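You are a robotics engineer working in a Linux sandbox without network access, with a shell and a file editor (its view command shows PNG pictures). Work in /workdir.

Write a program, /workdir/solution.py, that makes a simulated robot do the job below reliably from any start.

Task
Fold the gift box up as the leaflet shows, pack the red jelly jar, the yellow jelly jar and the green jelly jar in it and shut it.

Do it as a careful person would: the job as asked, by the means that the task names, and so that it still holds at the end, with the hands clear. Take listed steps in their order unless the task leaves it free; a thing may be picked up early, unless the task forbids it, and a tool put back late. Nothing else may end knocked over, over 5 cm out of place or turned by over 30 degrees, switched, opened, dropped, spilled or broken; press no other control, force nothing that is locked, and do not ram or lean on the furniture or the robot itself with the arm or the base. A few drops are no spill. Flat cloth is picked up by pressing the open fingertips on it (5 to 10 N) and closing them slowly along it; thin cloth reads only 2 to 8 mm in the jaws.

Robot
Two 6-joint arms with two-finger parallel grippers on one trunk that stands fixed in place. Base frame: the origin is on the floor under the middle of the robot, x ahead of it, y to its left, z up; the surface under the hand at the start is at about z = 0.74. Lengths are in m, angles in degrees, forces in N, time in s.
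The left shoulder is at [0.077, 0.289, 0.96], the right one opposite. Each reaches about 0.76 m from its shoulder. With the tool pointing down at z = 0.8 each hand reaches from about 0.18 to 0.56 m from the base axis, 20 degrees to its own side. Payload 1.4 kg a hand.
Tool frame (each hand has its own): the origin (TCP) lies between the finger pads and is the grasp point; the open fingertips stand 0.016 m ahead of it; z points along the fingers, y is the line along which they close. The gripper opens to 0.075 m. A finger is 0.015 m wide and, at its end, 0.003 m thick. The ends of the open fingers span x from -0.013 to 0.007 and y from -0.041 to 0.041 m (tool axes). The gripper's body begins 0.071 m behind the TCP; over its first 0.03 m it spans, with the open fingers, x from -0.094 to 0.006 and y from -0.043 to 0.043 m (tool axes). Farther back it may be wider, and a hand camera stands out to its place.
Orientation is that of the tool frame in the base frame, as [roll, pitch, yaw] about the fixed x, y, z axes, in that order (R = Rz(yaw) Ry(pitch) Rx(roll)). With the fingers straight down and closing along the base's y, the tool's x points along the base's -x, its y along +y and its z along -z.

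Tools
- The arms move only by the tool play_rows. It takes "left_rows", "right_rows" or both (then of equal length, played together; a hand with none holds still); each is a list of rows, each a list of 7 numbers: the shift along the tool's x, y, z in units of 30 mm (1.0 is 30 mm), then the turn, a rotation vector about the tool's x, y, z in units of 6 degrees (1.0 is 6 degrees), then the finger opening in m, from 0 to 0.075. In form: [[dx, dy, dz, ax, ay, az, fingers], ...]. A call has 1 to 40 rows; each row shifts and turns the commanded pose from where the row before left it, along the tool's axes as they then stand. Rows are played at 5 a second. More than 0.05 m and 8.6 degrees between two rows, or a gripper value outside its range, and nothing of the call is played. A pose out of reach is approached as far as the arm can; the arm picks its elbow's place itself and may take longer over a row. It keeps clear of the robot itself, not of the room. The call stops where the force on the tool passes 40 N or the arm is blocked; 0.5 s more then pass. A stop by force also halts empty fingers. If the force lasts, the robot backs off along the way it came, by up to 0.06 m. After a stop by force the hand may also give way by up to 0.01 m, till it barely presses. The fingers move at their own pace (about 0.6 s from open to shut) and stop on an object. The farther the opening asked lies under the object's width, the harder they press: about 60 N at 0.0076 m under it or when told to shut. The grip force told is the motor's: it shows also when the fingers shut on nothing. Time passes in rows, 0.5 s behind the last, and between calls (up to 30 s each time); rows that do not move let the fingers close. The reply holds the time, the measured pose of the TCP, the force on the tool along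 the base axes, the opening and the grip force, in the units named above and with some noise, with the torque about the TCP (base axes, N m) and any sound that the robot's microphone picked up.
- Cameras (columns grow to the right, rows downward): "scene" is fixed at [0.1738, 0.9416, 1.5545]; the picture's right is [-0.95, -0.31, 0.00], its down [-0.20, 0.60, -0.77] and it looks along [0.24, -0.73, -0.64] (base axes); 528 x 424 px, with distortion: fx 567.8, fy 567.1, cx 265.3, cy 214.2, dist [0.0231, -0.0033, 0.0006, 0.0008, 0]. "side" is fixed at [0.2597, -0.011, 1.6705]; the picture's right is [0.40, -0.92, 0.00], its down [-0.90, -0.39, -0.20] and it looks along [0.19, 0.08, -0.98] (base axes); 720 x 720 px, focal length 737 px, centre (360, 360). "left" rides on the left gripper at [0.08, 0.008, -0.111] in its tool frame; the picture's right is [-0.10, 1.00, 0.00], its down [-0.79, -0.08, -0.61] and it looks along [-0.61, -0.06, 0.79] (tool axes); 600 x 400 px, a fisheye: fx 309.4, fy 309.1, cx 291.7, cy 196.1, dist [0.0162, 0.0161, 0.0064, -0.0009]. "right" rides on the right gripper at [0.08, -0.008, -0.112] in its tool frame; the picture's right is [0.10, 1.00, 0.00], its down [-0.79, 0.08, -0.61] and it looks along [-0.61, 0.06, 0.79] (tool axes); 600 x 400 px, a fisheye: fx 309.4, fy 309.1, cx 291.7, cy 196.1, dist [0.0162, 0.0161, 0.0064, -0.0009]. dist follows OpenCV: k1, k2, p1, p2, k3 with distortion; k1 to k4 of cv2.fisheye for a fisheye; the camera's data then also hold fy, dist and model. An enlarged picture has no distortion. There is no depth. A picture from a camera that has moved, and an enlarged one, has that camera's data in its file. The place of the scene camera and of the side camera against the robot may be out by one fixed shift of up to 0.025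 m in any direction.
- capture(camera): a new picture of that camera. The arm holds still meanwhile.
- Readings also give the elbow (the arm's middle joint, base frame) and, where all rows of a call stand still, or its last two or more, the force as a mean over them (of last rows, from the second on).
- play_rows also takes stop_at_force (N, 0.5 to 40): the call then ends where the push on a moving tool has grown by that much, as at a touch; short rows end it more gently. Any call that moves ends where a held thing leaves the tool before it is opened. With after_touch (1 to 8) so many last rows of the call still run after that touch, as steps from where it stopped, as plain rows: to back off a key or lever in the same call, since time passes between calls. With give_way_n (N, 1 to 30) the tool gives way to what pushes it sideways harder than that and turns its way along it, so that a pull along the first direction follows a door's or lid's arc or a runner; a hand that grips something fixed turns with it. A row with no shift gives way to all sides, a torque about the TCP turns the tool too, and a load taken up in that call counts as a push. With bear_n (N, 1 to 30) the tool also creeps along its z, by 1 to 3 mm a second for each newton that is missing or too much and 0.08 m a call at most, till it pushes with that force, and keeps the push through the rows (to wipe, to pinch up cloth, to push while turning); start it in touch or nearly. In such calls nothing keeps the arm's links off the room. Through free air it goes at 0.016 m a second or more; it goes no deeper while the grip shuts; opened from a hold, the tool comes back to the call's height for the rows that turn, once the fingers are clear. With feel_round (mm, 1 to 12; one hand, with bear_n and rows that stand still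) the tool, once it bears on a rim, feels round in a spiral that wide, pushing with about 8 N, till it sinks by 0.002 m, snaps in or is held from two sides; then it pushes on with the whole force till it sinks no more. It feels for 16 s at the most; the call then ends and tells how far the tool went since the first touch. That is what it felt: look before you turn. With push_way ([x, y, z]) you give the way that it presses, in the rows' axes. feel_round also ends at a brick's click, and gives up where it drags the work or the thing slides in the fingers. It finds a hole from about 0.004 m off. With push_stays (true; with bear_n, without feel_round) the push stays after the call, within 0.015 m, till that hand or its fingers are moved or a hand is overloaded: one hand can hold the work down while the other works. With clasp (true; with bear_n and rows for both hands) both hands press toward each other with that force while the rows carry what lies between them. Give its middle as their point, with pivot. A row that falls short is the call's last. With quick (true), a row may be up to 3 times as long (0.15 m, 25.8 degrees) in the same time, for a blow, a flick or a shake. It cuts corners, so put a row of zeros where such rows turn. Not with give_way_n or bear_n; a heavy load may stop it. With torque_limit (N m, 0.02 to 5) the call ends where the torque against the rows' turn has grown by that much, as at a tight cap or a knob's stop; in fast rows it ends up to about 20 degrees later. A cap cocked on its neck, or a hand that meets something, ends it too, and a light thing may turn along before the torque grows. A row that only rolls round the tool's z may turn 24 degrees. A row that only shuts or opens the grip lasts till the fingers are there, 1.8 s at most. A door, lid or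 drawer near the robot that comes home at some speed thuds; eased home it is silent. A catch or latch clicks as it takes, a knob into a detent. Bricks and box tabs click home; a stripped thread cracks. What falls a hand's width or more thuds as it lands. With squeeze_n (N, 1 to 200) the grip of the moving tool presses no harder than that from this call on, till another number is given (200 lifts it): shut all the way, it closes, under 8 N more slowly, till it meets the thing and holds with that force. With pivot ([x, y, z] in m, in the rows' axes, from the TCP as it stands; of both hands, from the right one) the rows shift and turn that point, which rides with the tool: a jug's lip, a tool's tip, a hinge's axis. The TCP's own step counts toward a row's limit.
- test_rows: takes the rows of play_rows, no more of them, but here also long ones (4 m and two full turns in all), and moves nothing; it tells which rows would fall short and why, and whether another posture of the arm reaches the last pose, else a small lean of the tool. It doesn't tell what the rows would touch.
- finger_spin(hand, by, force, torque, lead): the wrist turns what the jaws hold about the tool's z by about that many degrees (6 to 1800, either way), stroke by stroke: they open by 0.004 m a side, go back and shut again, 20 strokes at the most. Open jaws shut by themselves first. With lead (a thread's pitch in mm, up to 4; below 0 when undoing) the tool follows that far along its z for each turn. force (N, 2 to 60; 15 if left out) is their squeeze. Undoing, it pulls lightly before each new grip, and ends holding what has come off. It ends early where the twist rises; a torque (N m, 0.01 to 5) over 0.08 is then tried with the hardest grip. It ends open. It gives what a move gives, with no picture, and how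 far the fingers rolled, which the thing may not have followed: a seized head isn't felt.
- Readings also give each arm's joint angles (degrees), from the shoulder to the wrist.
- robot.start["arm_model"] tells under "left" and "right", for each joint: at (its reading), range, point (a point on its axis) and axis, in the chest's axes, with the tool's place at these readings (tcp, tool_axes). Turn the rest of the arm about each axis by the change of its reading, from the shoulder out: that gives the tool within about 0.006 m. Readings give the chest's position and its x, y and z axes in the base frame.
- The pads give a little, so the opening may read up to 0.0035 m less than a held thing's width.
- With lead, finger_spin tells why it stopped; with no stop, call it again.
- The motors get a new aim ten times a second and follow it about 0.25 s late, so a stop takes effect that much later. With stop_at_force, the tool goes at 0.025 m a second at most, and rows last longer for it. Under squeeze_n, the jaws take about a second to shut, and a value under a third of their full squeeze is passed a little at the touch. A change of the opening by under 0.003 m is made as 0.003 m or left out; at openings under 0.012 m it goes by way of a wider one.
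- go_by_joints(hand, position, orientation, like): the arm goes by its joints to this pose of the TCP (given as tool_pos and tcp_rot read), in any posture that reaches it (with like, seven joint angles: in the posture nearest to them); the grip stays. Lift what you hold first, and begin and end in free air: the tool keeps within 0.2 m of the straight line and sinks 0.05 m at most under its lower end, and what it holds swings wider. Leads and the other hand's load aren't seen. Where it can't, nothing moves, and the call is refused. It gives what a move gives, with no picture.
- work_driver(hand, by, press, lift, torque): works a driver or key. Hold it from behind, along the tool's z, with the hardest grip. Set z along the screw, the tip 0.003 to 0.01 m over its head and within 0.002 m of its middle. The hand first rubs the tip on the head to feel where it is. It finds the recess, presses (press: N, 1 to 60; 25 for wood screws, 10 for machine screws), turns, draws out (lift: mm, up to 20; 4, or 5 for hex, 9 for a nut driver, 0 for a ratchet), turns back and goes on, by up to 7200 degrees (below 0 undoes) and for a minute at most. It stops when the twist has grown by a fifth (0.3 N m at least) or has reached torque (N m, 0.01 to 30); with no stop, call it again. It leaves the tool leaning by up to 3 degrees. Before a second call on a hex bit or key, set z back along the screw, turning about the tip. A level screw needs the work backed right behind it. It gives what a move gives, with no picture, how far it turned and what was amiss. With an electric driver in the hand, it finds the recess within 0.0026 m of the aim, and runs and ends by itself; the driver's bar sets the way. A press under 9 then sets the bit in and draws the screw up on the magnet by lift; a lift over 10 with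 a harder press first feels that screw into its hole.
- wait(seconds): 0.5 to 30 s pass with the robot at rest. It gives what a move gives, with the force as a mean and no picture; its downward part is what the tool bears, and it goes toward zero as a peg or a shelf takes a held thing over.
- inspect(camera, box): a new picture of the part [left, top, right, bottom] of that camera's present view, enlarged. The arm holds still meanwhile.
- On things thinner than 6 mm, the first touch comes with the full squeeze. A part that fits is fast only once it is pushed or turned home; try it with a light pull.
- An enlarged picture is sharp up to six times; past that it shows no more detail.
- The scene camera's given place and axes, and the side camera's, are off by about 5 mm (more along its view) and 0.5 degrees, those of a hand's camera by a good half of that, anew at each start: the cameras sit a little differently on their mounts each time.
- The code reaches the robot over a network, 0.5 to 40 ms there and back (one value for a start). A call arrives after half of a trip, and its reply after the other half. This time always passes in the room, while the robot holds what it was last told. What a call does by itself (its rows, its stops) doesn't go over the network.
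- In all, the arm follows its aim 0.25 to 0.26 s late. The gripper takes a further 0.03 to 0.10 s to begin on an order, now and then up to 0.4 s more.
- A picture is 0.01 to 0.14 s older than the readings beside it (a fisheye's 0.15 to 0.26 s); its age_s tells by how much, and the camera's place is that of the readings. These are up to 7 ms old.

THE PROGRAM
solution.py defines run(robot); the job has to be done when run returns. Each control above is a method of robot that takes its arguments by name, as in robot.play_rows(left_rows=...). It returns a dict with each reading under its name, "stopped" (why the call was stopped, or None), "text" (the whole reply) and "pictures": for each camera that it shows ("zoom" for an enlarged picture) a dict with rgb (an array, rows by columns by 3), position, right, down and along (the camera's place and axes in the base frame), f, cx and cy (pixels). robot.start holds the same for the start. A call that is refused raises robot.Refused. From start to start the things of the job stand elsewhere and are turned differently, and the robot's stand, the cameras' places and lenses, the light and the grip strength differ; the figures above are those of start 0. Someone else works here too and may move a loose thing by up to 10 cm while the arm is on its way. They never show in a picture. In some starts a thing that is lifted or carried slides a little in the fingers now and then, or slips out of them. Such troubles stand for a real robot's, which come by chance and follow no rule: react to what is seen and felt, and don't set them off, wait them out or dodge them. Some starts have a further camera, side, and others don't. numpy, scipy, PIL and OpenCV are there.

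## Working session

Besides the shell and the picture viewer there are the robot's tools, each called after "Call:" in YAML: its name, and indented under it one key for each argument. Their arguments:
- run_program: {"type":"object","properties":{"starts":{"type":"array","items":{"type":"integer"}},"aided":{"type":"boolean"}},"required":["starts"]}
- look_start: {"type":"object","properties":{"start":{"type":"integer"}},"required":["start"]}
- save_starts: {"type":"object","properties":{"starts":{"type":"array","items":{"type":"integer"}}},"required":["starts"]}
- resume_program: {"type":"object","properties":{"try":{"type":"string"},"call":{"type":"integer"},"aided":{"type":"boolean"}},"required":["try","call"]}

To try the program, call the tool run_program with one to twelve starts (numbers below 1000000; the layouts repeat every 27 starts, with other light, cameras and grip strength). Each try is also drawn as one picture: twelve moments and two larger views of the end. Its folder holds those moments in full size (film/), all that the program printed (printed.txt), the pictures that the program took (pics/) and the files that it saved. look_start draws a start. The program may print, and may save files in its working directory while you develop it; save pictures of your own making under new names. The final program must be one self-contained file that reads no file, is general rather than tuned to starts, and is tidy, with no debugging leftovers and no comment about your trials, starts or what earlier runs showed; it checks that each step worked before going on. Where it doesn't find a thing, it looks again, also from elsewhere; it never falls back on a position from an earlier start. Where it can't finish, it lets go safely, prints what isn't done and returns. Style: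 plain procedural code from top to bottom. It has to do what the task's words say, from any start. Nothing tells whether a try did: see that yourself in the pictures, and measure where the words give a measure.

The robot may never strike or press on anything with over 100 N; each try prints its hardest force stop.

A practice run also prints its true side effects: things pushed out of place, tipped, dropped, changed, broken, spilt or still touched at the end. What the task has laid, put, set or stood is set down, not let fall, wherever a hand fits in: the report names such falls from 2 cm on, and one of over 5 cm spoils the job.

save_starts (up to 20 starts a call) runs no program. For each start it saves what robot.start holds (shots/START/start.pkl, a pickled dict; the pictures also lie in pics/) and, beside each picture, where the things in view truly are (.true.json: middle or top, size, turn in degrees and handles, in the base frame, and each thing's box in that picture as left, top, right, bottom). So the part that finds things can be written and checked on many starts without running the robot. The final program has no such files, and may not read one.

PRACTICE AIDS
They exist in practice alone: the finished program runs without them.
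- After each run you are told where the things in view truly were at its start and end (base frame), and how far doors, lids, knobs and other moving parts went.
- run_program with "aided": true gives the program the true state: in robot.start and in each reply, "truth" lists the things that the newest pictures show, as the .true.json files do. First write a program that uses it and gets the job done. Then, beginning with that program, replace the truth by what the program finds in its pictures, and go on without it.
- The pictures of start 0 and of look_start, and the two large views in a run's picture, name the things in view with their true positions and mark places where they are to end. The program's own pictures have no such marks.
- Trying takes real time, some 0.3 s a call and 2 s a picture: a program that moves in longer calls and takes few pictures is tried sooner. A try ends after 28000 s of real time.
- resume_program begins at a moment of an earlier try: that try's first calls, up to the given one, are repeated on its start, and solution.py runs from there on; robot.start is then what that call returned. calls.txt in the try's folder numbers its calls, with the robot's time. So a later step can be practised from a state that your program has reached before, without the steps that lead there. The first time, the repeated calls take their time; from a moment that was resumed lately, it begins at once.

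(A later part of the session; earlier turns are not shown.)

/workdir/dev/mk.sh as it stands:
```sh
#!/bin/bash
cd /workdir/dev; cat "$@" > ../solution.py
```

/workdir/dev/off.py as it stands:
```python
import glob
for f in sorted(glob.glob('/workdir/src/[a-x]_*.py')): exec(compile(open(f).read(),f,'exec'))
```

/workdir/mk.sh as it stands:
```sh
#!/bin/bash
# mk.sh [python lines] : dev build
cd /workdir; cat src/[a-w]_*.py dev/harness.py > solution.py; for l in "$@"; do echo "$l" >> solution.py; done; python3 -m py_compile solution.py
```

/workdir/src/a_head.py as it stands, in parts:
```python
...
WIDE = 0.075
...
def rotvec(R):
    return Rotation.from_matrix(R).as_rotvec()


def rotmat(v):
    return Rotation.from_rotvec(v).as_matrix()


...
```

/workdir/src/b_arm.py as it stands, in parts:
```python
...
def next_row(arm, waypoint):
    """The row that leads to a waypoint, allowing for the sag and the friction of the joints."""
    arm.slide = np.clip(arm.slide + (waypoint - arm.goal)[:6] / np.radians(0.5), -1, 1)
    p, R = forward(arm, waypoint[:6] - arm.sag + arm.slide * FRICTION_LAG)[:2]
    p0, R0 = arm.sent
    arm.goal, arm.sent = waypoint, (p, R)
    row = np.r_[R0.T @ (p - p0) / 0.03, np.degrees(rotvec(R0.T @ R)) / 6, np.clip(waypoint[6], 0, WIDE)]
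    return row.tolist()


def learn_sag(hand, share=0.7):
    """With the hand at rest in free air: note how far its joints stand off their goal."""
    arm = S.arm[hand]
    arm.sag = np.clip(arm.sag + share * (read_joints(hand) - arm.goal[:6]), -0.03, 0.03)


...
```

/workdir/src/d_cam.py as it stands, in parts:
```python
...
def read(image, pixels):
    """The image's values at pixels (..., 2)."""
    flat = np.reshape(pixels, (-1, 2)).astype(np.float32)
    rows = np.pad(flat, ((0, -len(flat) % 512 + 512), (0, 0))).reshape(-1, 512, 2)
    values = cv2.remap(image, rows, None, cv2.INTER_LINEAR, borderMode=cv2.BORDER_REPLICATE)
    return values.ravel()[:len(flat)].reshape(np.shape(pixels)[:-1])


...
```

```bash
cd /workdir; cat src/m_sides.py src/n_jars.py src/o_lid.py
```

```text
# ---------------------------------------------------------------- the ears and the side walls
def fold_flap(hand, flap, x, y, axes_at, top, newtons, hold):
    """Push an upright flap round at the point (x, y), far past square, and let it spring back."""
    out = END[hand] * box_axes()[:, 0]

    def at(angle, push=0.0):
        return pushing(hand, axes_at(angle), flap, END[hand] * x, y, {flap: angle}, push)

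    place, R = on_panel(flap, [END[hand] * x, y, -11], {flap: 0})[0], axes_at(0)
    play({hand: [via(hand, place + 0.08 * out + 0.06 * UP, R), aim(hand, place + 0.04 * out + 0.01 * UP, R)]})
    learn_sag(hand)
    play({hand: [aim(hand, place, R)]}, step=0.02)
    play({hand: [at(a, newtons) for a in (*range(0, top - 5, 15), top)]}, step=0.011, hold=hold)
    play({hand: [at(a) for a in range(top - 15, 50, -20)]}, step=0.015)
    withdraw(hand, 0.1, 0.03 * out)


def fold_ears(hand):
    """With the other hand holding the box, fold in those ears at this hand's end that still stand out."""
    front, back = "front ear" + MARK[hand], "back ear" + MARK[hand]
    hold_front(OTHER[hand])
    if S.angle[back] < EAR_IN:
        fold_flap(hand, back, 123.5, 66, lambda a: blend(stance(hand, 25, 50, -30), stance(hand, 20, 40, -45),
                                                        (a - 20) / 140), 163, 1.2, 3)
    if S.angle[front] < EAR_IN:
        fold_flap(hand, front, 120.5, -83, lambda a: stance(hand, 0, 38, 0), 163, 1.2, 3)
    release_front(OTHER[hand])
    look(shift=0.015, folds={front: (86, -20, 115), back: (86, -20, 115), "back": (74, 55, 100), **nearby("front")})


def ears_in(hand):
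    return min(S.angle["front ear" + MARK[hand]], S.angle["back ear" + MARK[hand]]) > EAR_IN


def straighten_back():
    """Push the back wall upright again from behind the lid's wing."""
    hold_front("right")
    R, start = stance("left", 10, 40, 0), S.angle["back"] - 10

    def at(angle, x=108):
        return via("left", on_panel("back", [-x, 169, -7], {"back": angle})[0], R)

    play({"left": [at(start, 175), at(start)]})
    play({"left": [at(a) for a in np.linspace(start, 97, 5)]}, step=0.01, hold=5)
    play({"left": [at(80), at(70), at(70, 175)]}, step=0.02)
    release_front("right")
    look(shift=0.015, folds={"back": (85, 55, 100), **nearby("front", "lid")})


def roll_side(hand):
    """Raise the outer wall at this hand's end, roll the inner wall over the ears and press its tab home."""
    e, holder, y = END[hand], OTHER[hand], -24
    outer, top, inner = (name + MARK[hand] for name in ("outer", "top", "inner"))
    spot, axes = hold_front(holder)

    def tilted(degrees):
        pivot, Q = np.array([-e * 90.8, 0, 0]), turn([0, -e, 0], degrees)
        return aim(holder, on_box(*(pivot + Q @ (spot - pivot))) + 0.0006 * degrees * UP, box_axes() @ Q @ axes,
                   push=-2 * UP * (degrees == 0))

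    def leaning(degrees):
        return box_axes() @ turn([0, e, 0], degrees) @ lean(90, 20, 90)

    def raising(angle):
        return pushing(hand, leaning(50), outer, e * np.interp(angle, [10, 70], [198, 188]), y, {outer: angle}, 1)

    def rolling(angle):
        R, first = leaning(np.interp(angle, [0, 95], [50, 0])), min(0.8 * angle, 88)
        place, Q = on_panel(inner, [e * np.interp(angle, [70, 130], [188, 194]), y, -CARD / 2],
                            {outer: 90, top: first, inner: angle - first})
        gap = np.interp(angle, [10, 75], [0, 1]) * (np.interp(angle, [100, 130], [102, 97]) - e * in_box(place)[0]) / 1000
        return aim(hand, place, R, gap, 2 * Q[:, 2], finger(R, gap + 0.003, e * box_axes()[:, 0]))

    R = leaning(50)
    point = corner(R, -UP)
    play({holder: [tilted(3.5)]}, step=0.01)
    hover({hand: (on_box(e * 226, y, 2), R, point)})
    play({hand: [aim(hand, on_box(e * x, y, 4), R, point=point) for x in (226, 198)]}, step=0.01)
    play({hand: [raising(8)], holder: [tilted(0)]}, step=0.01)
    play({hand: [raising(a) for a in (20, 32, 44, 56, 68, 80, 90)]}, step=0.02)
    play({hand: [rolling(a) for a in range(10, 171, 10)]}, step=0.005, squeeze_n=200)
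    clinch(hand, leaning(0), e * 88, y)
    play({hand: [via(hand, on_box(e * 170, -40, 150), stance(hand, 0, 38, 0), 0.03)]})
    release_front(holder)
    look(shift=0.015, folds={outer: (90, 0, 95), top: (90, 0, 110), inner: (90, 0, 110), **nearby("front", "back")})


def clinch(hand, R, x, y):
    """Squeeze a rolled wall together and draw it down till its tab clicks into the base."""
    clicks = S.clicks
    grip(hand, 0, hold=7, squeeze_n=35)
    grip(hand, 0, squeeze_n=11)
    for newtons, z in ((17, 13), (22, 9)):
        play({hand: [aim(hand, on_box(x, y, z), R, 0, -newtons * UP)]}, step=0.004, hold=2)
        if S.clicks > clicks:
            break
    play({hand: [aim(hand, where(hand)[0], R)]}, step=0.01)
    grip(hand, 0.03, squeeze_n=200)
    withdraw(hand, 0.08)


def side_done(hand):
    return S.angle["outer" + MARK[hand]] > 82 and S.angle["top" + MARK[hand]] + S.angle["inner" + MARK[hand]] > 160


def lean_lid_back():
    """Bend the lid backward, out of the way of the jars."""
    hold_front("left")
    R = stance("right", 60, 45, 60)

    def at(angle, off=0.0, newtons=0.0):
        place, Q = on_panel("lid", [45, 200, CARD / 2 + off], {"lid": angle})
        return aim("right", place, R, 0, -newtons * Q[:, 2], corner(R, -Q[:, 2]))

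    start = max(S.angle["lid"], -5)
    play({"right": [at(start, 40), at(start, 5)]})
    play({"right": [at(a, 0, 1.3) for a in np.linspace(start, -50, 6)]}, step=0.015, hold=10)
    play({"right": [at(-35), at(-15), at(0), at(0, 40)]}, step=0.02)
    release_front("left")
    look(shift=0.015, folds={"lid": (-20, -45, 20), **nearby("tuck")})

# ---------------------------------------------------------------- handling the jars
GRASP = 0.01 * UP
JAR_GAP = 0.064
PACKING_TILT = 30
STORE = [np.array([x, y, TABLE + JAR + 0.001]) for x, y in ((0.515, -0.185), (0.592, -0.118), (0.58, -0.185))]
SLOTS = {"red": -47, "yellow": 0, "green": 47}


def apart(a, b):
    return np.linalg.norm((a - b)[:2])


def other_jars(colour):
    return [place for c, place in S.jars.items() if c != colour]


def jar_axes(hand, colour, middle, tilt, gap=JAR_GAP):
    """Tool axes with a given lean that reach a jar's place and keep the fingers off the other jars, or None."""
    best, radial = (-np.inf, 0, None), bearing(middle - S.arm[hand].point[0])
    for off in (0, 15, -15, 30, -30, 45, -45, 60, -60, 80, -80):
        room = 0.01
        for other in other_jars(colour):
            ahead, aside, _ = np.abs((other - middle) @ turn(UP, radial + off))
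            room = min(room, np.hypot(max(ahead - 0.02, 0), aside - gap / 2 - 0.003) - JAR - 0.005)
        R = lean(radial + off, tilt, radial + off)
        if room > best[0] + 0.001 and reaches(hand, middle + GRASP, R, TCP):
            best = room, off, R
    return best[2]


def choose_grasp(colour, tilts):
    for hands, leans in (("right",), tilts[:2]), (HANDS, tilts):
        for tilt in leans:
            for hand in hands:
                R = jar_axes(hand, colour, S.jars[colour], tilt)
                if R is not None:
                    return hand, tilt, R
    raise Trouble("the %s jar stands out of reach" % colour)


def holds_jar(hand):
    return 0.034 < opening(hand) < 0.047


def take_jar(colour, tilts):
    """Pick a jar up, after a last look at it from just above; gives the hand and its lean."""
    for _ in range(4):
        hand, tilt, R = choose_grasp(colour, tilts)
        guess = S.jars[colour]
        play({hand: [via(hand, guess + GRASP - 0.06 * R[:, 2] + 0.04 * UP, R, JAR_GAP, point=TCP)]}, step=0.04, hold=2)
        learn_sag(hand)
        seen = spot_jar([wrist_view(hand)], colour, guess, 0.04)
        if seen is None:
            find_jar(colour, guess)
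            continue
        S.jars[colour] = seen
        if apart(seen, guess) < 0.008:
            break
    else:
        raise Trouble("the %s jar was not found again" % colour)
    play({hand: [via(hand, seen + GRASP + h * UP, R, JAR_GAP, point=TCP) for h in (0.045, 0.02, 0)]}, step=0.015)
    if where(hand, TCP)[0][2] > (seen + GRASP)[2] + 0.006:
        raise Trouble("the fingers did not get down round the %s jar" % colour)
    grip(hand, 0, hold=6, squeeze_n=40)
    if not holds_jar(hand):
        raise Trouble("the %s hand missed the %s jar" % (hand, colour))
    S.carried = hand, seen, R
    play({hand: [via(hand, seen + GRASP + h * UP, R, point=TCP) for h in (0.03, 0.06)]}, step=0.02)
    return hand, tilt


def set_jar_down(hand, middle, R):
    """Lower the held jar on to a place, let go and rise clear of it."""
    play({hand: [via(hand, middle + GRASP + 0.024 * UP, R, point=TCP)]}, step=0.02)
    if not holds_jar(hand):
        raise Trouble("a jar slipped out of the %s hand" % hand)
    learn_sag(hand)
    move(hand, middle + GRASP - 0.001 * UP, point=TCP, step=0.008, hold=1)
    gap = opening(hand) + 0.008
    grip(hand, gap)
    S.carried = None
    play({hand: [via(hand, middle + GRASP + h * UP, R, gap, point=TCP) for h in (0.035, 0.07)]}, step=0.02)


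def off_blank(place):
    """How far a place lies outside the flat blank."""
    spot = tuple(map(float, in_box(place)[:2]))
    return -max(cv2.pointPolygonTest(np.float32(panel[3]), spot, True) for panel in PANELS.values()) / 1000


def in_the_way(colour):
    place = S.jars[colour]
    if min(apart(place, spot) for spot in STORE) < 0.008:
        return False
    return (place[0] < 0.505 or apart(place, np.r_[TURNING_PLACE, 0]) < 0.268
            or min(apart(place, spot) for spot in STORE) < 0.058
            or jar_axes("right", colour, place, PACKING_TILT) is None)


def possible_moves():
    """The jars in the way, each with a free place in the store, the shortest way first."""
    moves = [(apart(S.jars[c], spot), c, spot) for c in COLOURS if in_the_way(c) for spot in STORE
             if off_blank(spot) > 0.03 and min(apart(spot, other) for other in other_jars(c)) > 0.052]
    return [move[1:] for move in sorted(moves, key=lambda move: move[0])]


def free_place(hand, colour, tilt):
    """A free place on the table that both this hand and the right one reach."""
    places = np.array([0.5, 0.0, TABLE + JAR + 0.001]) + grid(0.1, 0.15, 0.02)
    for place in sorted(places, key=lambda p: apart(p, S.jars[colour])):
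        if (off_blank(place) > 0.03 or off_blank(place) < -0.025) \
                and min(apart(place, other) for other in other_jars(colour)) > 0.07 \
                and jar_axes(hand, colour, place, tilt) is not None \
                and jar_axes("right", colour, place, PACKING_TILT) is not None:
            return place
    raise Trouble("there is no free place for the %s jar" % colour)


def store_jar():
    """Stand one jar where it is clear of the folding."""
    colour, place = possible_moves()[0]
    hand, tilt = take_jar(colour, (30, 38, 45, 52))
    if hand == "left":
        place = free_place(hand, colour, tilt)
    R = jar_axes(hand, colour, place, tilt, 0.05)
    if R is None:
        raise Trouble("the store is out of reach")
    play({hand: [via(hand, place + GRASP + 0.06 * UP, R, point=TCP)]})
    set_jar_down(hand, place, R)
    if hand == "left":
        park(hand)
    S.jars[colour] = place


def pack_jar(colour):
    x, R = SLOTS[colour], stance("right", 0, PACKING_TILT, 0)
    gate, slot = on_box(210, -25, 115), on_box(x, -2, CARD + 21)
    play({"right": [via("right", gate + 0.03 * UP, R, JAR_GAP, point=TCP)]}, step=0.04)
    take_jar(colour, (PACKING_TILT,))
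    play({"right": [via("right", p, R, point=TCP) for p in (gate, on_box(x + 60, -20, 112), on_box(x, -6, 105))]})
    set_jar_down("right", slot, R)
    S.jars[colour] = slot
    play({"right": [via("right", p, R, JAR_GAP, point=TCP) for p in (on_box(x + 30, -15, 115), gate)]})


def packed(colour):
    x, y, _ = in_box(S.jars[colour])
    return abs(x) < 62 and abs(y) < 28

# ---------------------------------------------------------------- the lid
def tuck_grip(hand, angles=None):
    """Place and axes at which a hand holds the tuck by its faces, from its own end."""
    e, slant = END[hand], np.radians(28)
    place, Q = on_panel("tuck", [e * 55, 235, 0], angles)
    z, x = Q @ [-e * np.cos(slant), -np.sin(slant), 0], Q @ [e * np.sin(slant), -np.cos(slant), 0]
    return place, np.stack([x, np.cross(z, x), z], 1)


def hold_tuck(hand):
    place, R = tuck_grip(hand)
    play({hand: [via(hand, place - d * R[:, 2], R, 0.04) for d in (0.1, 0.045)]})
    learn_sag(hand)
    move(hand, place, R, step=0.015)
    grip(hand, 0, hold=5, squeeze_n=40)
    if not 0.0005 < opening(hand) < 0.004:
        raise Trouble("the %s hand missed the tuck" % hand)


def release_tuck(hand):
    grip(hand, 0.035)
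    withdraw(hand, 0.1)


def fold_wing(hand):
    wing = "wing" + MARK[hand]
    hold_tuck(OTHER[hand])
    fold_flap(hand, wing, 117.6, 158, lambda a: blend(stance(hand, 20, 50, -10), stance(hand, 25, 55, -15),
                                                      (a - 20) / 140), 168, 1.8, 20)
    release_tuck(OTHER[hand])
    look(shift=0.015, folds={wing: (96, -20, 120), **nearby("lid", "tuck")})


def bend_tuck():
    hold_tuck("right")
    lid, tuck = S.angle["lid"], S.angle["tuck"]

    def at(lid, tuck):
        return aim("right", *tuck_grip("right", {"lid": lid, "tuck": tuck}))

    play({"right": [at(lid + (-15 - lid) * t, tuck + (92 - tuck) * t) for t in np.linspace(0, 1, 8)[1:]]},
         step=0.02, hold=3)
    play({"right": [at(-15, a) for a in (75, 60, 45)]}, step=0.02)
    release_tuck("right")
    look(shift=0.015, folds={"tuck": (42, 0, 70), "lid": (-12, -35, 15)})


def fork_axes(tilt, side=12):
    return turn(box_axes()[:, 0], tilt) @ stance("right", 0, side, 0)


def on_tuck(lid, tuck, tilt, gap, newtons, side=12, above=0.0):
    """Waypoint of the right hand astride the lid's top crease, its near finger bearing on the tuck."""
    R, angles = fork_axes(tilt, side), {"lid": lid, "tuck": tuck}
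    place = on_panel("tuck", [40, 242.7, -CARD / 2], angles)[0] + above * UP
    toward_hinge = -on_panel("lid", [0, 0, 0], angles)[1][:, 1]
    return via("right", place, R, gap, newtons * toward_hinge, finger(R, gap + 0.001, box_axes()[:, 1]))


def on_lid(lid, tilt, gap, newtons):
    """Waypoint of the right hand with its far finger bearing on the lid."""
    R = fork_axes(tilt)
    place, Q = on_panel("lid", [40, 174.7, -CARD / 2], {"lid": lid})
    return aim("right", place, R, gap, newtons * Q[:, 2], finger(R, gap + 0.001, -box_axes()[:, 1]))


def shut_lid():
    """Push lid and tuck down together, pinch the tuck under the lid, guide it in behind the front wall and press."""
    lid, tuck = S.angle["lid"], S.angle["tuck"]
    play({"right": [on_tuck(lid, tuck, 18, 0.07, 0, 20, above) for above in (0.045, 0.01)]}, squeeze_n=200)
    learn_sag("right")
    stations = [(14, 56, 14, 0.07, 2), (18, 66, 13, 0.07, 3), (22, 78, 12, 0.07, 3.5), (26, 90, 11, 0.065, 4),
                (30, 102, 10, 0.055, 4.5), (33, 113, 9, 0.048, 4.5)]
    way = [on_tuck(lid, tuck, 18, 0.07, 0, 20), on_tuck(lid + 12, tuck + 5, 16, 0.07, 1, 16)]
    play({"right": way + [on_tuck(*s) for s in stations if sum(s[:2]) > lid + tuck + 20]}, step=0.008)
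    play({"right": [on_tuck(35, 114, 10, 0.043, 4), on_tuck(37, 114, 11, 0.038, 2)]}, step=0.004, hold=2)
    play({"right": [on_tuck(a, 114, a - 33, 0.038, 0) for a in (46, 54, 60, 66)]}, step=0.008)
    play({"right": [on_lid(67, 28, 0.038, 1), on_lid(68, 18, 0.044, 2), on_lid(70, 8, 0.055, 2)]}, step=0.006)
    play({"right": [on_lid(a, 0, 0.065, 3) for a in (72, 78, 84, 90)] + [on_lid(90, 0, 0.065, 8)]},
         step=0.006, hold=10)
    move("right", goal_pose("right")[0] + 0.07 * UP)
    look(shift=0.015, folds={"lid": (90, 0, 95), "tuck": (90, 30, 120)})


def lid_shut():
    return S.angle["lid"] > 85 and S.angle["tuck"] > 82
```

```bash
cd /workdir; cat src/w_main.py dev/harness.py dev/lay.py
```

```text
# ---------------------------------------------------------------- the job
EAR_IN = 72


def let_go():
    """Put back a jar that is still held, open both hands and draw them clear."""
    if S.carried and holds_jar(S.carried[0]):
        hand, middle, R = S.carried
        play({hand: [via(hand, place, R, point=TCP) for place in
                     (np.r_[where(hand, TCP)[0][:2], TABLE + 0.115], np.r_[middle[:2], TABLE + 0.115])]})
        set_jar_down(hand, middle, R)
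    S.carried = None
    for hand in HANDS:
        take_reading_as_goal(hand)
        if where(hand)[0][2] < TABLE + 0.22:
            grip(hand, max(opening(hand) + 0.012, 0.035), squeeze_n=200)
            withdraw(hand, 0.1, 0.03 * UP)


def until(done, step, what, tries=3):
    """Do a step, again if need be, till its result is seen."""
    for _ in range(tries):
        if done():
            return
        try:
            step()
        except Trouble as trouble:
            print("Trying again, as %s." % trouble)
            let_go()
            look(0.06, 20, {name: (a, a - 30, a + 60) for name, a in S.angle.items() if abs(a) > 10})
    if not done():
        raise Trouble(what)


def lay_out():
    """Clear the jars away and bring the flat blank in front of the robot, lid to the left."""
    for colour in COLOURS:
        find_jar(colour)
    until(lambda: not possible_moves(), store_jar, "the jars could not be moved aside", 7)
    look(0.03)
    until(blank_near, shift_blank, "the flat box could not be drawn near", 4)
    for _ in range(12):
        for colour in filter(in_the_way, COLOURS):
            find_jar(colour, S.jars[colour])
        until(lambda: not possible_moves(), store_jar, "the jars could not be moved aside", 7)
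        if blank_placed():
            return
        (turn_blank if blank_near() else shift_blank)()
    raise Trouble("the flat box could not be turned")


def raise_walls():
    angle = S.angle
    until(lambda: angle["tuck"] > 9 or angle["back"] > 20, lambda: crimp("left", "tuck", -20, 208.7, 260.2),
          "the lid could not be lifted off the table")
    until(lambda: angle["front"] > 9, lambda: crimp("left", "front", -40, -51, -108.3),
          "the front wall could not be lifted off the table")
    until(lambda: angle["back"] > 76, raise_back, "the back wall does not stand")
    until(lambda: angle["front"] > 74, raise_front, "the front wall does not stand")


def close_sides():
    until(box_placed, place_box, "the box could not be turned")
    for hand in HANDS[::-1]:
        until(lambda: ears_in(hand), lambda: fold_ears(hand), "the %s ears are not folded in" % hand)
    until(lambda: S.angle["back"] > 80, straighten_back, "the back wall does not stand")
    for hand in HANDS:
        until(box_placed, place_box, "the box could not be put straight")
        until(lambda: side_done(hand), lambda: roll_side(hand), "the %s side wall is not locked" % hand)


def pack():
    until(lambda: S.angle["lid"] < -10, lean_lid_back, "the lid is in the way")
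    for colour in COLOURS:
        until(lambda: packed(colour), lambda: pack_jar(colour), "the %s jar is not packed" % colour)
    look()


def shut():
    for hand in HANDS[::-1]:
        until(lambda: S.angle["wing" + MARK[hand]] > 88, lambda: fold_wing(hand), "the %s wing is not folded" % hand)
    until(lambda: S.angle["tuck"] > 30, bend_tuck, "the tuck is not folded")
    until(lid_shut, shut_lid, "the lid is not shut")


def run(robot):
    wake(robot)
    try:
        get_bearings()
        lay_out()
        raise_walls()
        close_sides()
        pack()
        shut()
        print("The box is folded, packed and shut.")
    except Trouble as trouble:
        print("Not done: %s." % trouble)
        let_go()
    park(*HANDS)

# ================================================================ dev harness
import pickle, os, glob, time, sys, traceback
np.set_printoptions(precision=3,suppress=True,linewidth=170)
CFG=SimpleNamespace(fix=True,trace=False,stop=None,pics=False)
class Wrapped:
    def __init__(s,r,n): s.r=r; s.n=n; s.start=r.start; s.Refused=r.Refused; s.truth=[]
    def __getattr__(s,k):
        f=getattr(s.r,k)
        def g(**kw):
            s.n+=1; out=f(**kw); s.last=out
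            if k in('capture','inspect'):
                if 'truth' in out: truth_update(out)
            elif k!='test_rows':
                extra=[l for l in out['text'].split('\n') if not any(l.startswith(k) for k in ('left_','right_','clock','chest','left joints','right joints','stops so far'))]
                if extra: print('   !',s.n,caller(),str(extra)[:260])
            return out
        return g
def caller():
    return '/'.join('%s:%d'%(f.name,f.lineno) for f in traceback.extract_stack() if f.name in globals() and f.name not in('caller','run','until','play','_play','staged','move','grip'))[-60:]
NAMES={'front wall':'front','back wall':'back','lid':'lid','tuck flap':'tuck'}
for a,b in (('right','+'),('left','-')):
    NAMES.update({a+' front ear':'front ear'+b,a+' back ear':'back ear'+b,a+' lid wing':'wing'+b,a+' outer wall':'outer'+b,a+' wall top':'top'+b,a+' inner wall':'inner'+b})
def things(r):
    t=r['truth']
    if isinstance(t,dict): t=t['things']
    return {x['name'].replace('gift box ',''):x for x in t}
def truth_update(r):
    t=things(r); V=S.true
    for k,v in t.items():
        if 'now' in v: V.angle[NAMES[k]]=v['now']; V.when[NAMES[k]]=S.robot.n if hasattr(S,'robot') else 0
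        if 'jar' in k:
            c=k.split()[0]; p=np.array(v['centre']); V.jars[c]=p; V.jar_tilt[c]=v.get('tilt')
    if 'gift box' in t:
        b=t['gift box']; c=np.array(b['centre'][:2]); Fm=panel_frames(V.angle); L={}
        for k in t:
            if NAMES.get(k) in ('front','back','lid','tuck','outer+','outer-','top+','top-','inner+','inner-'):
                n=NAMES[k]; R,tt=Fm[n]; L[k]=(R@[*PANELS[n][1],0]+tt)[:2]/1000
        f=lambda x: np.concatenate([x[:2]+turn(UP,x[2])[:2,:2]@L[k]-t[k]['pivot'][:2] for k in L]+[x[:2]-c,[(x[2]-b['yaw'])*0.001]])
        x=least_squares(f,[*c,b['yaw']]).x; V.centre=x[:2]; V.yaw=x[2]; V.tilt=b.get('tilt')
def mine(p):
    o,m,a=S.gauge; return np.r_[m+turn(UP,a)[:2,:2]@(p[:2]-o),p[2:]]
def short(k): return k.replace(' ear','E').replace('front','fr').replace('back','bk')
def show(tag):
    V=S.true; old=V.shown; ch={k:v for k,v in V.angle.items() if abs(v-old.get(k,0))>1.9}; old.update(ch)
    return '%s %s | c %s %.1f%s'%(tag,' '.join('%s=%.0f'%(short(k),v) for k,v in ch.items()),np.round(mine(V.centre)*1000),wrap(V.yaw+S.gauge[2]),' TILT %s'%V.tilt if V.tilt else '')
def pack_view(v): return {**{k:x for k,x in v.items() if k not in('rgb','light','warm','pale','card','jar')},'png':cv2.imencode('.png',v['rgb'])[1]}
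def record(kind,**d):
    S.records=getattr(S,'records',0)+1; V=S.true
    if S.aided and hasattr(S,'gauge'):
        d['true']=dict(centre=mine(V.centre),yaw=V.yaw+S.gauge[2],angle=dict(V.angle),jars={c:mine(p) for c,p in V.jars.items()},jar_tilt=dict(V.jar_tilt),age={k:S.robot.n-n for k,n in V.when.items()})
    pickle.dump(d,open('rec_%03d_%s.pkl'%(S.records,kind),'wb'))
_track=track
def track(views,shift,swing,folds):
    prior=dict(centre=S.centre.copy(),yaw=S.yaw,angle=dict(S.angle)); t0=time.time()
    share=_track(views,shift,swing,folds); t0=time.time()-t0
    who=[f.name for f in traceback.extract_stack() if f.name in globals() and f.name not in('look','track')][-1]
    record('box',views=[pack_view(v) for v in views],prior=prior,args=(shift,swing,folds),who=who)
    if S.aided:
        V=S.true; e=(S.centre-mine(V.centre))*1000; ey=wrap(S.yaw-V.yaw-S.gauge[2]); ea={k:S.angle[k]-v for k,v in V.angle.items() if abs(S.angle[k]-v)>3 and k[:3] not in('top','inn')}
        print('#%d'%S.records,show(who),'| err %s %.1f'%(np.round(e,1),ey),' '.join('%s%+.0f'%(short(k),v) for k,v in ea.items()),'sh %.2f'%share)
        if CFG.fix:
            if np.linalg.norm(e)>5 or abs(ey)>2.5: S.centre=mine(V.centre); S.yaw=wrap(V.yaw+S.gauge[2]); print('    FIXED POSE')
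            for k,v in V.angle.items():
                if abs(S.angle[k]-v)>7: S.angle[k]=v
    else: print('#%d'%S.records,who,' '.join('%s=%.0f'%(short(k),S.angle[k]) for k in folds),np.round(S.centre*1000),'%.1f sh %.2f'%(S.yaw,share))
    return share
_look=look
def look(*a,**k):
    _look(*a,**k); mark()
    if CFG.stop and CFG.stop(): raise SystemExit
_spot=spot_jar
def spot_jar(views,colour,around,half):
    p=_spot(views,colour,around,half)
    record('jar',views=[pack_view(v) for v in views],args=(colour,around,half))
    if S.aided:
        q=mine(S.true.jars[colour]) if colour in S.true.jars else None
        e=None if p is None or q is None else np.round((p-q)[:2]*1000,1)
        if p is None or q is None or np.linalg.norm(e)>(4 if half<0.1 else 8) or S.true.jar_tilt.get(colour): print('#%d'%S.records,'jar',colour,half,'seen',p,'true',q,'err',e,S.true.jar_tilt.get(colour))
    elif p is None: print('#%d'%S.records,'jar',colour,half,'none')
    return p
_play=play
def play(paths,**k):
    _play(paths,**k)
    if CFG.trace and S.aided:
        cam=CFG.trace if isinstance(CFG.trace,str) else 'scene'; c=S.fixed[cam]; (u,v),z=project(c,on_box(0,0,50)); h=0.24*c['f']/z; H,W=c['size']
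        r=S.robot.inspect(camera=cam,box=[int(np.clip(a,0,m)) for a,m in ((u-h,W),(v-h,H),(u+h,W),(v+h,H))])
        tag=caller().split('/')[-2:]; 
        if CFG.pics: save(tag[-1].replace(':','_'),r['pictures']['zoom']['rgb'])
        print('     ',show('/'.join(tag)),' '.join('%s F%s o%.1f'%(h[0],np.round(force(h)),opening(h)*1000) for h in paths))
def save(name,rgb):
    S.shot=getattr(S,'shot',0)+1; cv2.imwrite('v%02d_%s.jpg'%(S.shot,name),rgb[...,::-1])
def fingerprint(r): return '%.1f_'%r['clock']+'_'.join('%.1f'%(v*1000) for h in HANDS for v in r[h+'_tool_pos'])
def mark():
    S.reading=S.robot.wait(seconds=0.5)
    d={k:v for k,v in vars(S).items() if k not in('robot','shot')}
    d['n']=S.robot.n; d['reading']={k:v for k,v in S.reading.items() if k not in('pictures','truth')}
    key='%s_%d'%(os.path.basename(os.getcwd()),S.robot.n)
    pickle.dump(d,open('/workdir/state/%s.pkl'%key,'wb'))
    open('/workdir/state/index.txt','a').write('%s %s %s\n'%(key,fingerprint(S.reading),S.robot.n))
    print('      @%d t%.0f'%(S.robot.n,S.reading['clock']))
STAGES=['get_bearings','lay_out','raise_walls','close_sides','pack','shut']
def begin(robot):
    if robot.start.get('clock',0)>0.5:
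        me=np.array([float(v) for v in fingerprint(robot.start).split('_')])
        rows=[l.split() for l in open('/workdir/state/index.txt')][::-1]
        key,fp,n=min(rows,key=lambda r:np.abs(np.array([float(v) for v in r[1].split('_')])-me).sum())
        vars(S).update(pickle.load(open('/workdir/state/%s.pkl'%key,'rb'))); S.robot=Wrapped(robot,S.n); S.reading=robot.start
        print('resumed',key,fp,fingerprint(robot.start)); S.aided=S.aided and 'truth' in robot.start; return
    S.stage=0; S.aided='truth' in robot.start
    S.true=SimpleNamespace(angle=dict.fromkeys(PANELS,0.0),jars={},jar_tilt={},shown={},when={})
    if S.aided: truth_update(robot.start)
    S.fixed={k:{**{a:b for a,b in c.items() if a!='rgb'},'size':c['rgb'].shape[:2]} for k,c in robot.start['pictures'].items() if k not in HANDS}
    wake(Wrapped(robot,0))
_fit_arm=fit_arm
def fit_arm(arm,sightings):
    arm.misfit=_fit_arm(arm,sightings); arm.count=len(sightings); return arm.misfit
def run(robot):
    t0=time.time(); begin(robot)
    try:
        while S.stage<len(STAGES):
            globals()[STAGES[S.stage]]()
            if S.stage==0:
                if S.aided: S.gauge=(S.true.centre.copy(),S.centre.copy(),wrap(S.yaw-S.true.yaw)); print('gauge',np.round((S.centre-S.true.centre)*1000,1),'%.2f'%S.gauge[2])
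                for h in HANDS: a=S.arm[h]; print(h,np.round(np.degrees(a.offset),1),np.round(a.shift*1000),np.round(a.mount[:3]*1000),a.count,'%.2f'%a.misfit)
            S.stage+=1; mark()
        print('DONE')
    except Trouble as trouble:
        print('NOT DONE:',trouble,[f.name for f in traceback.extract_tb(sys.exc_info()[2])][-5:]); let_go()
    except SystemExit: return
    park(*HANDS)
    if S.aided: print({short(k):round(v) for k,v in S.true.angle.items() if k!='base'})
    print('cpu %.0f real %.0f'%(time.process_time(),time.time()-t0))
exec(open('/workdir/dev/off.py').read())
import json
def load(n):
    s=pickle.load(open('/workdir/shots/%d/start.pkl'%n,'rb')); tr={}
    for f in glob.glob('/workdir/shots/%d/pics/*.true.json'%n):
        t=json.load(open(f)); t=t['things'] if isinstance(t,dict) else t
        for x in t: tr[x['name']]=x
    return s,tr
```

```bash
cd /workdir; ./mk.sh; ls runs | tail -3
```

```text
052_start19
053_start19
054_start19
```

Call:
run_program:
  starts: [19]
  aided: true

```text
start 19: the program crashed; ended at 94 s after 88 calls; force stops 0; side effects: none; picture: runs/055_start19/film.png
truly, at the start (base frame, m): gift box middle [0.478, 0.036, 0.741], turned -84.0 degrees; red jelly jar middle [0.467, -0.251, 0.761], turned 82.0 degrees; gift box inside top [0.482, 0.036, 0.742], turned -84.0 degrees; yellow jelly jar middle [0.615, -0.329, 0.761], turned 88.0 degrees; green jelly jar middle [0.62, -0.232, 0.761], turned -156.0 degrees; gift box front wall middle [0.399, 0.027, 0.741], turned to 0.0 degrees (shut 90.0, open 0.0); gift box left front ear middle [0.389, 0.138, 0.741], turned to -0.0 degrees (shut 90.0, open 0.0); gift box right inner wall middle [0.497, -0.145, 0.741], turned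 to -0.0 degrees (shut 90.0, open 0.0); gift box right front ear middle [0.411, -0.083, 0.741], turned to -0.0 degrees (shut 90.0, open 0.0); gift box right wall top middle [0.493, -0.115, 0.741], turned to -0.0 degrees (shut 90.0, open 0.0); gift box right outer wall middle [0.49, -0.084, 0.741], turned to -0.0 degrees (shut 90.0, open 0.0); gift box left outer wall middle [0.466, 0.155, 0.741], turned to -0.0 degrees (shut 90.0, open 0.0); gift box left wall top middle [0.462, 0.186, 0.741], turned to -0.0 degrees (shut 90.0, open 0.0); gift box left inner wall middle [0.459, 0.216, 0.741], turned to -0.0 degrees (shut 90.0, open 0.0); gift box right back ear middle [0.567, -0.066, 0.741], turned to 0.0 degrees (shut 90.0, open 0.0); gift box back wall middle [0.558, 0.044, 0.741], turned to -0.0 degrees (shut 90.0, open 0.0)
truly, at the end (base frame, m): gift box middle [0.478, 0.036, 0.741], turned -84.0 degrees; red jelly jar middle [0.578, -0.122, 0.761], turned 94.0 degrees; gift box inside top [0.482, 0.036, 0.742], turned -84.0 degrees; yellow jelly jar middle [0.615, -0.329, 0.761], turned 88.0 degrees; green jelly jar middle [0.62, -0.232, 0.761], turned -156.0 degrees; gift box right front ear middle [0.411, -0.083, 0.741], turned to -0.0 degrees (shut 90.0, open 0.0); gift box left front ear middle [0.389, 0.138, 0.741], turned to -0.0 degrees (shut 90.0, open 0.0); gift box left wall top middle [0.462, 0.186, 0.741], turned to -0.0 degrees (shut 90.0, open 0.0); gift box left inner wall middle [0.459, 0.216, 0.741], turned to -0.0 degrees (shut 90.0, open 0.0); gift box left outer wall middle [0.466, 0.155, 0.741], turned to -0.0 degrees (shut 90.0, open 0.0); gift box right outer wall middle [0.49, -0.084, 0.741], turned to -0.0 degrees (shut 90.0, open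 0.0); gift box right wall top middle [0.493, -0.115, 0.741], turned to -0.0 degrees (shut 90.0, open 0.0); gift box right inner wall middle [0.497, -0.145, 0.741], turned to -0.0 degrees (shut 90.0, open 0.0); gift box front wall middle [0.399, 0.027, 0.741], turned to 0.0 degrees (shut 90.0, open 0.0); gift box left back ear middle [0.544, 0.154, 0.741], turned to 0.0 degrees (shut 90.0, open 0.0); gift box right back ear middle [0.567, -0.066, 0.741], turned to 0.0 degrees (shut 90.0, open 0.0)
truly, parts that move: gift box front wall turns from 90 (shut) to 0 (open) degrees: 0 at the start, 0 to 0 on the way, 0 at the end; gift box left front ear turns from 90 (shut) to 0 (open) degrees: -0 at the start, -0 to -0 on the way, -0 at the end; gift box right inner wall turns from 90 (shut) to 0 (open) degrees: -0 at the start, -0 to -0 on the way, -0 at the end; gift box right front ear turns from 90 (shut) to 0 (open) degrees: -0 at the start, -0 to -0 on the way, -0 at the end; gift box right wall top turns from 90 (shut) to 0 (open) degrees: -0 at the start, -0 to -0 on the way, -0 at the end; gift box right outer wall turns from 90 (shut) to 0 (open) degrees: -0 at the start, -0 to -0 on the way, -0 at the end; gift box left outer wall turns from 90 (shut) to 0 (open) degrees: -0 at the start, -0 to -0 on the way, -0 at the end; gift box left wall top turns from 90 (shut) to 0 (open) degrees: -0 at the start, -0 to -0 on the way, -0 at the end
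gauge [13.3  2.4] 0.31
left [ 0.2 -0.2 -0.1 -3.2  1.6  1. ] [-2.  1. -2.] [-0.  0.  4.] 14 0.54
right [-0.5  0.2 -0.3 -3.3 -1.9 -1.2] [ 2. -1. -3.] [ 2. -2. -7.] 14 0.63
      @64 t69
#8 lay_out  | c [491.  38.] -83.8 | err [-0.2 -0.1] 0.1  sh 0.70
      @87 t94
Traceback (most recent call last):
  File "solution.py", line 1667, in run
    globals()[STAGES[S.stage]]()
    ~~~~~~~~~~~~~~~~~~~~~~~~~~^^
  File "solution.py", line 1487, in lay_out
    until(blank_near, shift_blank, "the flat box could not be drawn near", 4)
    ~~~~~^^^^^^^^^^^^^^^^^^^^^^^^^^^^^^^^^^^^^^^^^^^^^^^^^^^^^^^^^^^^^^^^^^^^
  File "solution.py", line 1472, in until
    step()
    ~~~~^^
  File "solution.py", line 920, in shift_blank
    drag({hand: np.linspace(start, end, 8)})
    ~~~~^^^^^^^^^^^^^^^^^^^^^^^^^^^^^^^^^^^^
  File "solution.py", line 887, in drag
    hover({h: (t[0], axes[h], points[h]) for h, t in tracks.items()})
    ~~~~~^^^^^^^^^^^^^^^^^^^^^^^^^^^^^^^^^^^^^^^^^^^^^^^^^^^^^^^^^^^^
  File "solution.py", line 270, in hover
    play({h: [via(h, p + height * UP, R, gap, point=point)] for h, (p, R, point) in targets.items()}, step=0.04)
    ~~~~^^^^^^^^^^^^^^^^^^^^^^^^^^^^^^^^^^^^^^^^^^^^^^^^^^^^^^^^^^^^^^^^^^^^^^^^^^^^^^^^^^^^^^^^^^^^^^^^^^^^^^^^
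  File "solution.py", line 1629, in play
    _play(paths,**k)
    ~~~~~^^^^^^^^^^^
  File "solution.py", line 202, in play
    S.reading = S.robot.play_rows(**rows, **options)
                ~~~~~~~~~~~~~~~~~^^^^^^^^^^^^^^^^^^^
  File "solution.py", line 1556, in g
    s.n+=1; out=f(**kw); s.last=out
                ~^^^^^^
Refused: row 1 steps farther than a row can; nothing moved
```

```bash
cd /workdir; python3 - <<'E'
import re
p='src/b_arm.py'; s=open(p).read()
old=s[s.index("    p0, R0 = arm.sent\n"):s.index("def learn_sag")]
new='''    p0, R0 = arm.sent
    shift, swing = R0.T @ (p - p0), rotvec(R0.T @ R)
    share = 1 / max(1, np.linalg.norm(shift) / 0.049, np.degrees(np.linalg.norm(swing)) / 8.5)
    arm.goal, arm.sent = waypoint, (p0 + share * (p - p0), R0 @ rotmat(share * swing))
    return np.r_[share * shift / 0.03, share * np.degrees(swing) / 6, np.clip(waypoint[6], 0, WIDE)].tolist()


'''
s=s.replace(old,new); open(p,'w').write(s)
E
./mk.sh
```

```text
(no output)
```

Call:
resume_program:
  try: "055_start19"
  call: 87
  aided: true

```text
start 19: the program crashed; ended at 215 s after 93 calls; force stops 0; side effects: none; picture: runs/056_start19/film.png
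truly, at the start (base frame, m): gift box middle [0.478, 0.036, 0.741], turned -84.0 degrees; red jelly jar middle [0.467, -0.251, 0.761], turned 82.0 degrees; gift box inside top [0.482, 0.036, 0.742], turned -84.0 degrees; yellow jelly jar middle [0.615, -0.329, 0.761], turned 88.0 degrees; green jelly jar middle [0.62, -0.232, 0.761], turned -156.0 degrees; gift box front wall middle [0.399, 0.027, 0.741], turned to 0.0 degrees (shut 90.0, open 0.0); gift box left front ear middle [0.389, 0.138, 0.741], turned to -0.0 degrees (shut 90.0, open 0.0); gift box right inner wall middle [0.497, -0.145, 0.741], turned to -0.0 degrees (shut 90.0, open 0.0); gift box right front ear middle [0.411, -0.083, 0.741], turned to -0.0 degrees (shut 90.0, open 0.0); gift box right wall top middle [0.493, -0.115, 0.741], turned to -0.0 degrees (shut 90.0, open 0.0); gift box right outer wall middle [0.49, -0.084, 0.741], turned to -0.0 degrees (shut 90.0, open 0.0); gift box left outer wall middle [0.466, 0.155, 0.741], turned to -0.0 degrees (shut 90.0, open 0.0); gift box left wall top middle [0.462, 0.186, 0.741], turned to -0.0 degrees (shut 90.0, open 0.0); gift box left inner wall middle [0.459, 0.216, 0.741], turned to -0.0 degrees (shut 90.0, open 0.0); gift box right back ear middle [0.567, -0.066, 0.741], turned to 0.0 degrees (shut 90.0, open 0.0); gift box back wall middle [0.558, 0.044, 0.741], turned to -0.0 degrees (shut 90.0, open 0.0)
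truly, at the end (base frame, m): gift box middle [0.399, 0.042, 0.741], turned -2.0 degrees; red jelly jar middle [0.578, -0.122, 0.761], turned 94.0 degrees; gift box inside top [0.399, 0.046, 0.742], turned -2.0 degrees; yellow jelly jar middle [0.615, -0.329, 0.761], turned 88.0 degrees; green jelly jar middle [0.62, -0.232, 0.761], turned -156.0 degrees; gift box front wall middle [0.396, -0.037, 0.741], turned to 0.3 degrees (shut 90.0, open 0.0); gift box left front ear middle [0.285, -0.031, 0.741], turned to 0.0 degrees (shut 90.0, open 0.0); gift box left outer wall middle [0.279, 0.047, 0.741], turned to -0.7 degrees (shut 90.0, open 0.0); gift box left wall top middle [0.248, 0.049, 0.74], turned to -0.0 degrees (shut 90.0, open 0.0); gift box right front ear middle [0.506, -0.041, 0.741], turned to 0.3 degrees (shut 90.0, open 0.0); gift box back wall middle [0.402, 0.122, 0.741], turned to -0.1 degrees (shut 90.0, open 0.0); gift box left inner wall middle [0.217, 0.05, 0.74], turned to -0.0 degrees (shut 90.0, open 0.0); gift box left back ear middle [0.292, 0.125, 0.741], turned to 0.9 degrees (shut 90.0, open 0.0); gift box right outer wall middle [0.519, 0.037, 0.741], turned to -0.0 degrees (shut 90.0, open 0.0); gift box right wall top middle [0.55, 0.036, 0.741], turned to 0.0 degrees (shut 90.0, open 0.0); gift box right back ear middle [0.513, 0.116, 0.741], turned to 0.7 degrees (shut 90.0, open 0.0)
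truly, parts that move: gift box front wall turns from 90 (shut) to 0 (open) degrees: 0 at the start, 0 to 0.4 on the way, 0.3 at the end; gift box left front ear turns from 90 (shut) to 0 (open) degrees: -0 at the start, -0 to -0 on the way, 0 at the end; gift box right inner wall turns from 90 (shut) to 0 (open) degrees: -0 at the start, -0 to -0 on the way, -0 at the end; gift box right front ear turns from 90 (shut) to 0 (open) degrees: -0 at the start, -0 to 0.3 on the way, 0.3 at the end; gift box right wall top turns from 90 (shut) to 0 (open) degrees: -0 at the start, -0 to -0 on the way, 0 at the end; gift box right outer wall turns from 90 (shut) to 0 (open) degrees: -0 at the start, -0 to 0.1 on the way, -0 at the end; gift box left outer wall turns from 90 (shut) to 0 (open) degrees: -0 at the start, -0.8 to -0 on the way, -0.7 at the end; gift box left wall top turns from 90 (shut) to 0 (open) degrees: -0 at the start, -0 to -0 on the way, -0 at the end
tion.py", line 1668, in run
    globals()[STAGES[S.stage]]()
    ~~~~~~~~~~~~~~~~~~~~~~~~~~^^
  File "solution.py", line 1503, in raise_walls
    until(lambda: angle["front"] > 9, lambda: crimp("left", "front", -40, -51, -108.3),
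    ~~~~~^^^^^^^^^^^^^^^^^^^^^^^^^^^^^^^^^^^^^^^^^^^^^^^^^^^^^^^^^^^^^^^^^^^^^^^^^^^^^^
          "the front wall could not be lifted off the table")
          ^^^^^^^^^^^^^^^^^^^^^^^^^^^^^^^^^^^^^^^^^^^^^^^^^^^
  File "solution.py", line 1476, in until
    let_go()
    ~~~~~~^^
  File "solution.py", line 1464, in let_go
    withdraw(hand, 0.1, 0.03 * UP)
    ~~~~~~~~^^^^^^^^^^^^^^^^^^^^^^
  File "solution.py", line 251, in withdraw
    play({hand: [via(hand, place - distance / 2 * R[:, 2], R, gap),
    ~~~~^^^^^^^^^^^^^^^^^^^^^^^^^^^^^^^^^^^^^^^^^^^^^^^^^^^^^^^^^^^
                 via(hand, place - distance * R[:, 2] + aside, R, gap)]})
                 ^^^^^^^^^^^^^^^^^^^^^^^^^^^^^^^^^^^^^^^^^^^^^^^^^^^^^^^^
  File "solution.py", line 1630, in play
    _play(paths,**k)
    ~~~~~^^^^^^^^^^^
  File "solution.py", line 209, in play
    raise Trouble("a move was cut short (%s)" % (S.reading["stopped"] or "out of reach"))
<run_path>.Trouble: a move was cut short (out of reach)

During handling of the above exception, another exception occurred:

Traceback (most recent call last):
  File "solution.py", line 1675, in run
    print('NOT DONE:',trouble,[f.name for f in traceback.extract_tb(sys.exc_info()[2])][-5:]); let_go()
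                                                                                               ~~~~~~^^
  File "solution.py", line 1464, in let_go
    withdraw(hand, 0.1, 0.03 * UP)
    ~~~~~~~~^^^^^^^^^^^^^^^^^^^^^^
  File "solution.py", line 251, in withdraw
    play({hand: [via(hand, place - distance / 2 * R[:, 2], R, gap),
    ~~~~^^^^^^^^^^^^^^^^^^^^^^^^^^^^^^^^^^^^^^^^^^^^^^^^^^^^^^^^^^^
  File "solution.py", line 1630, in play
    _play(paths,**k)
    ~~~~~^^^^^^^^^^^
  File "solution.py", line 209, in play
    raise Trouble("a move was cut short (%s)" % (S.reading["stopped"] or "out of reach"))
<run_path>.Trouble: a move was cut short (out of reach)
```

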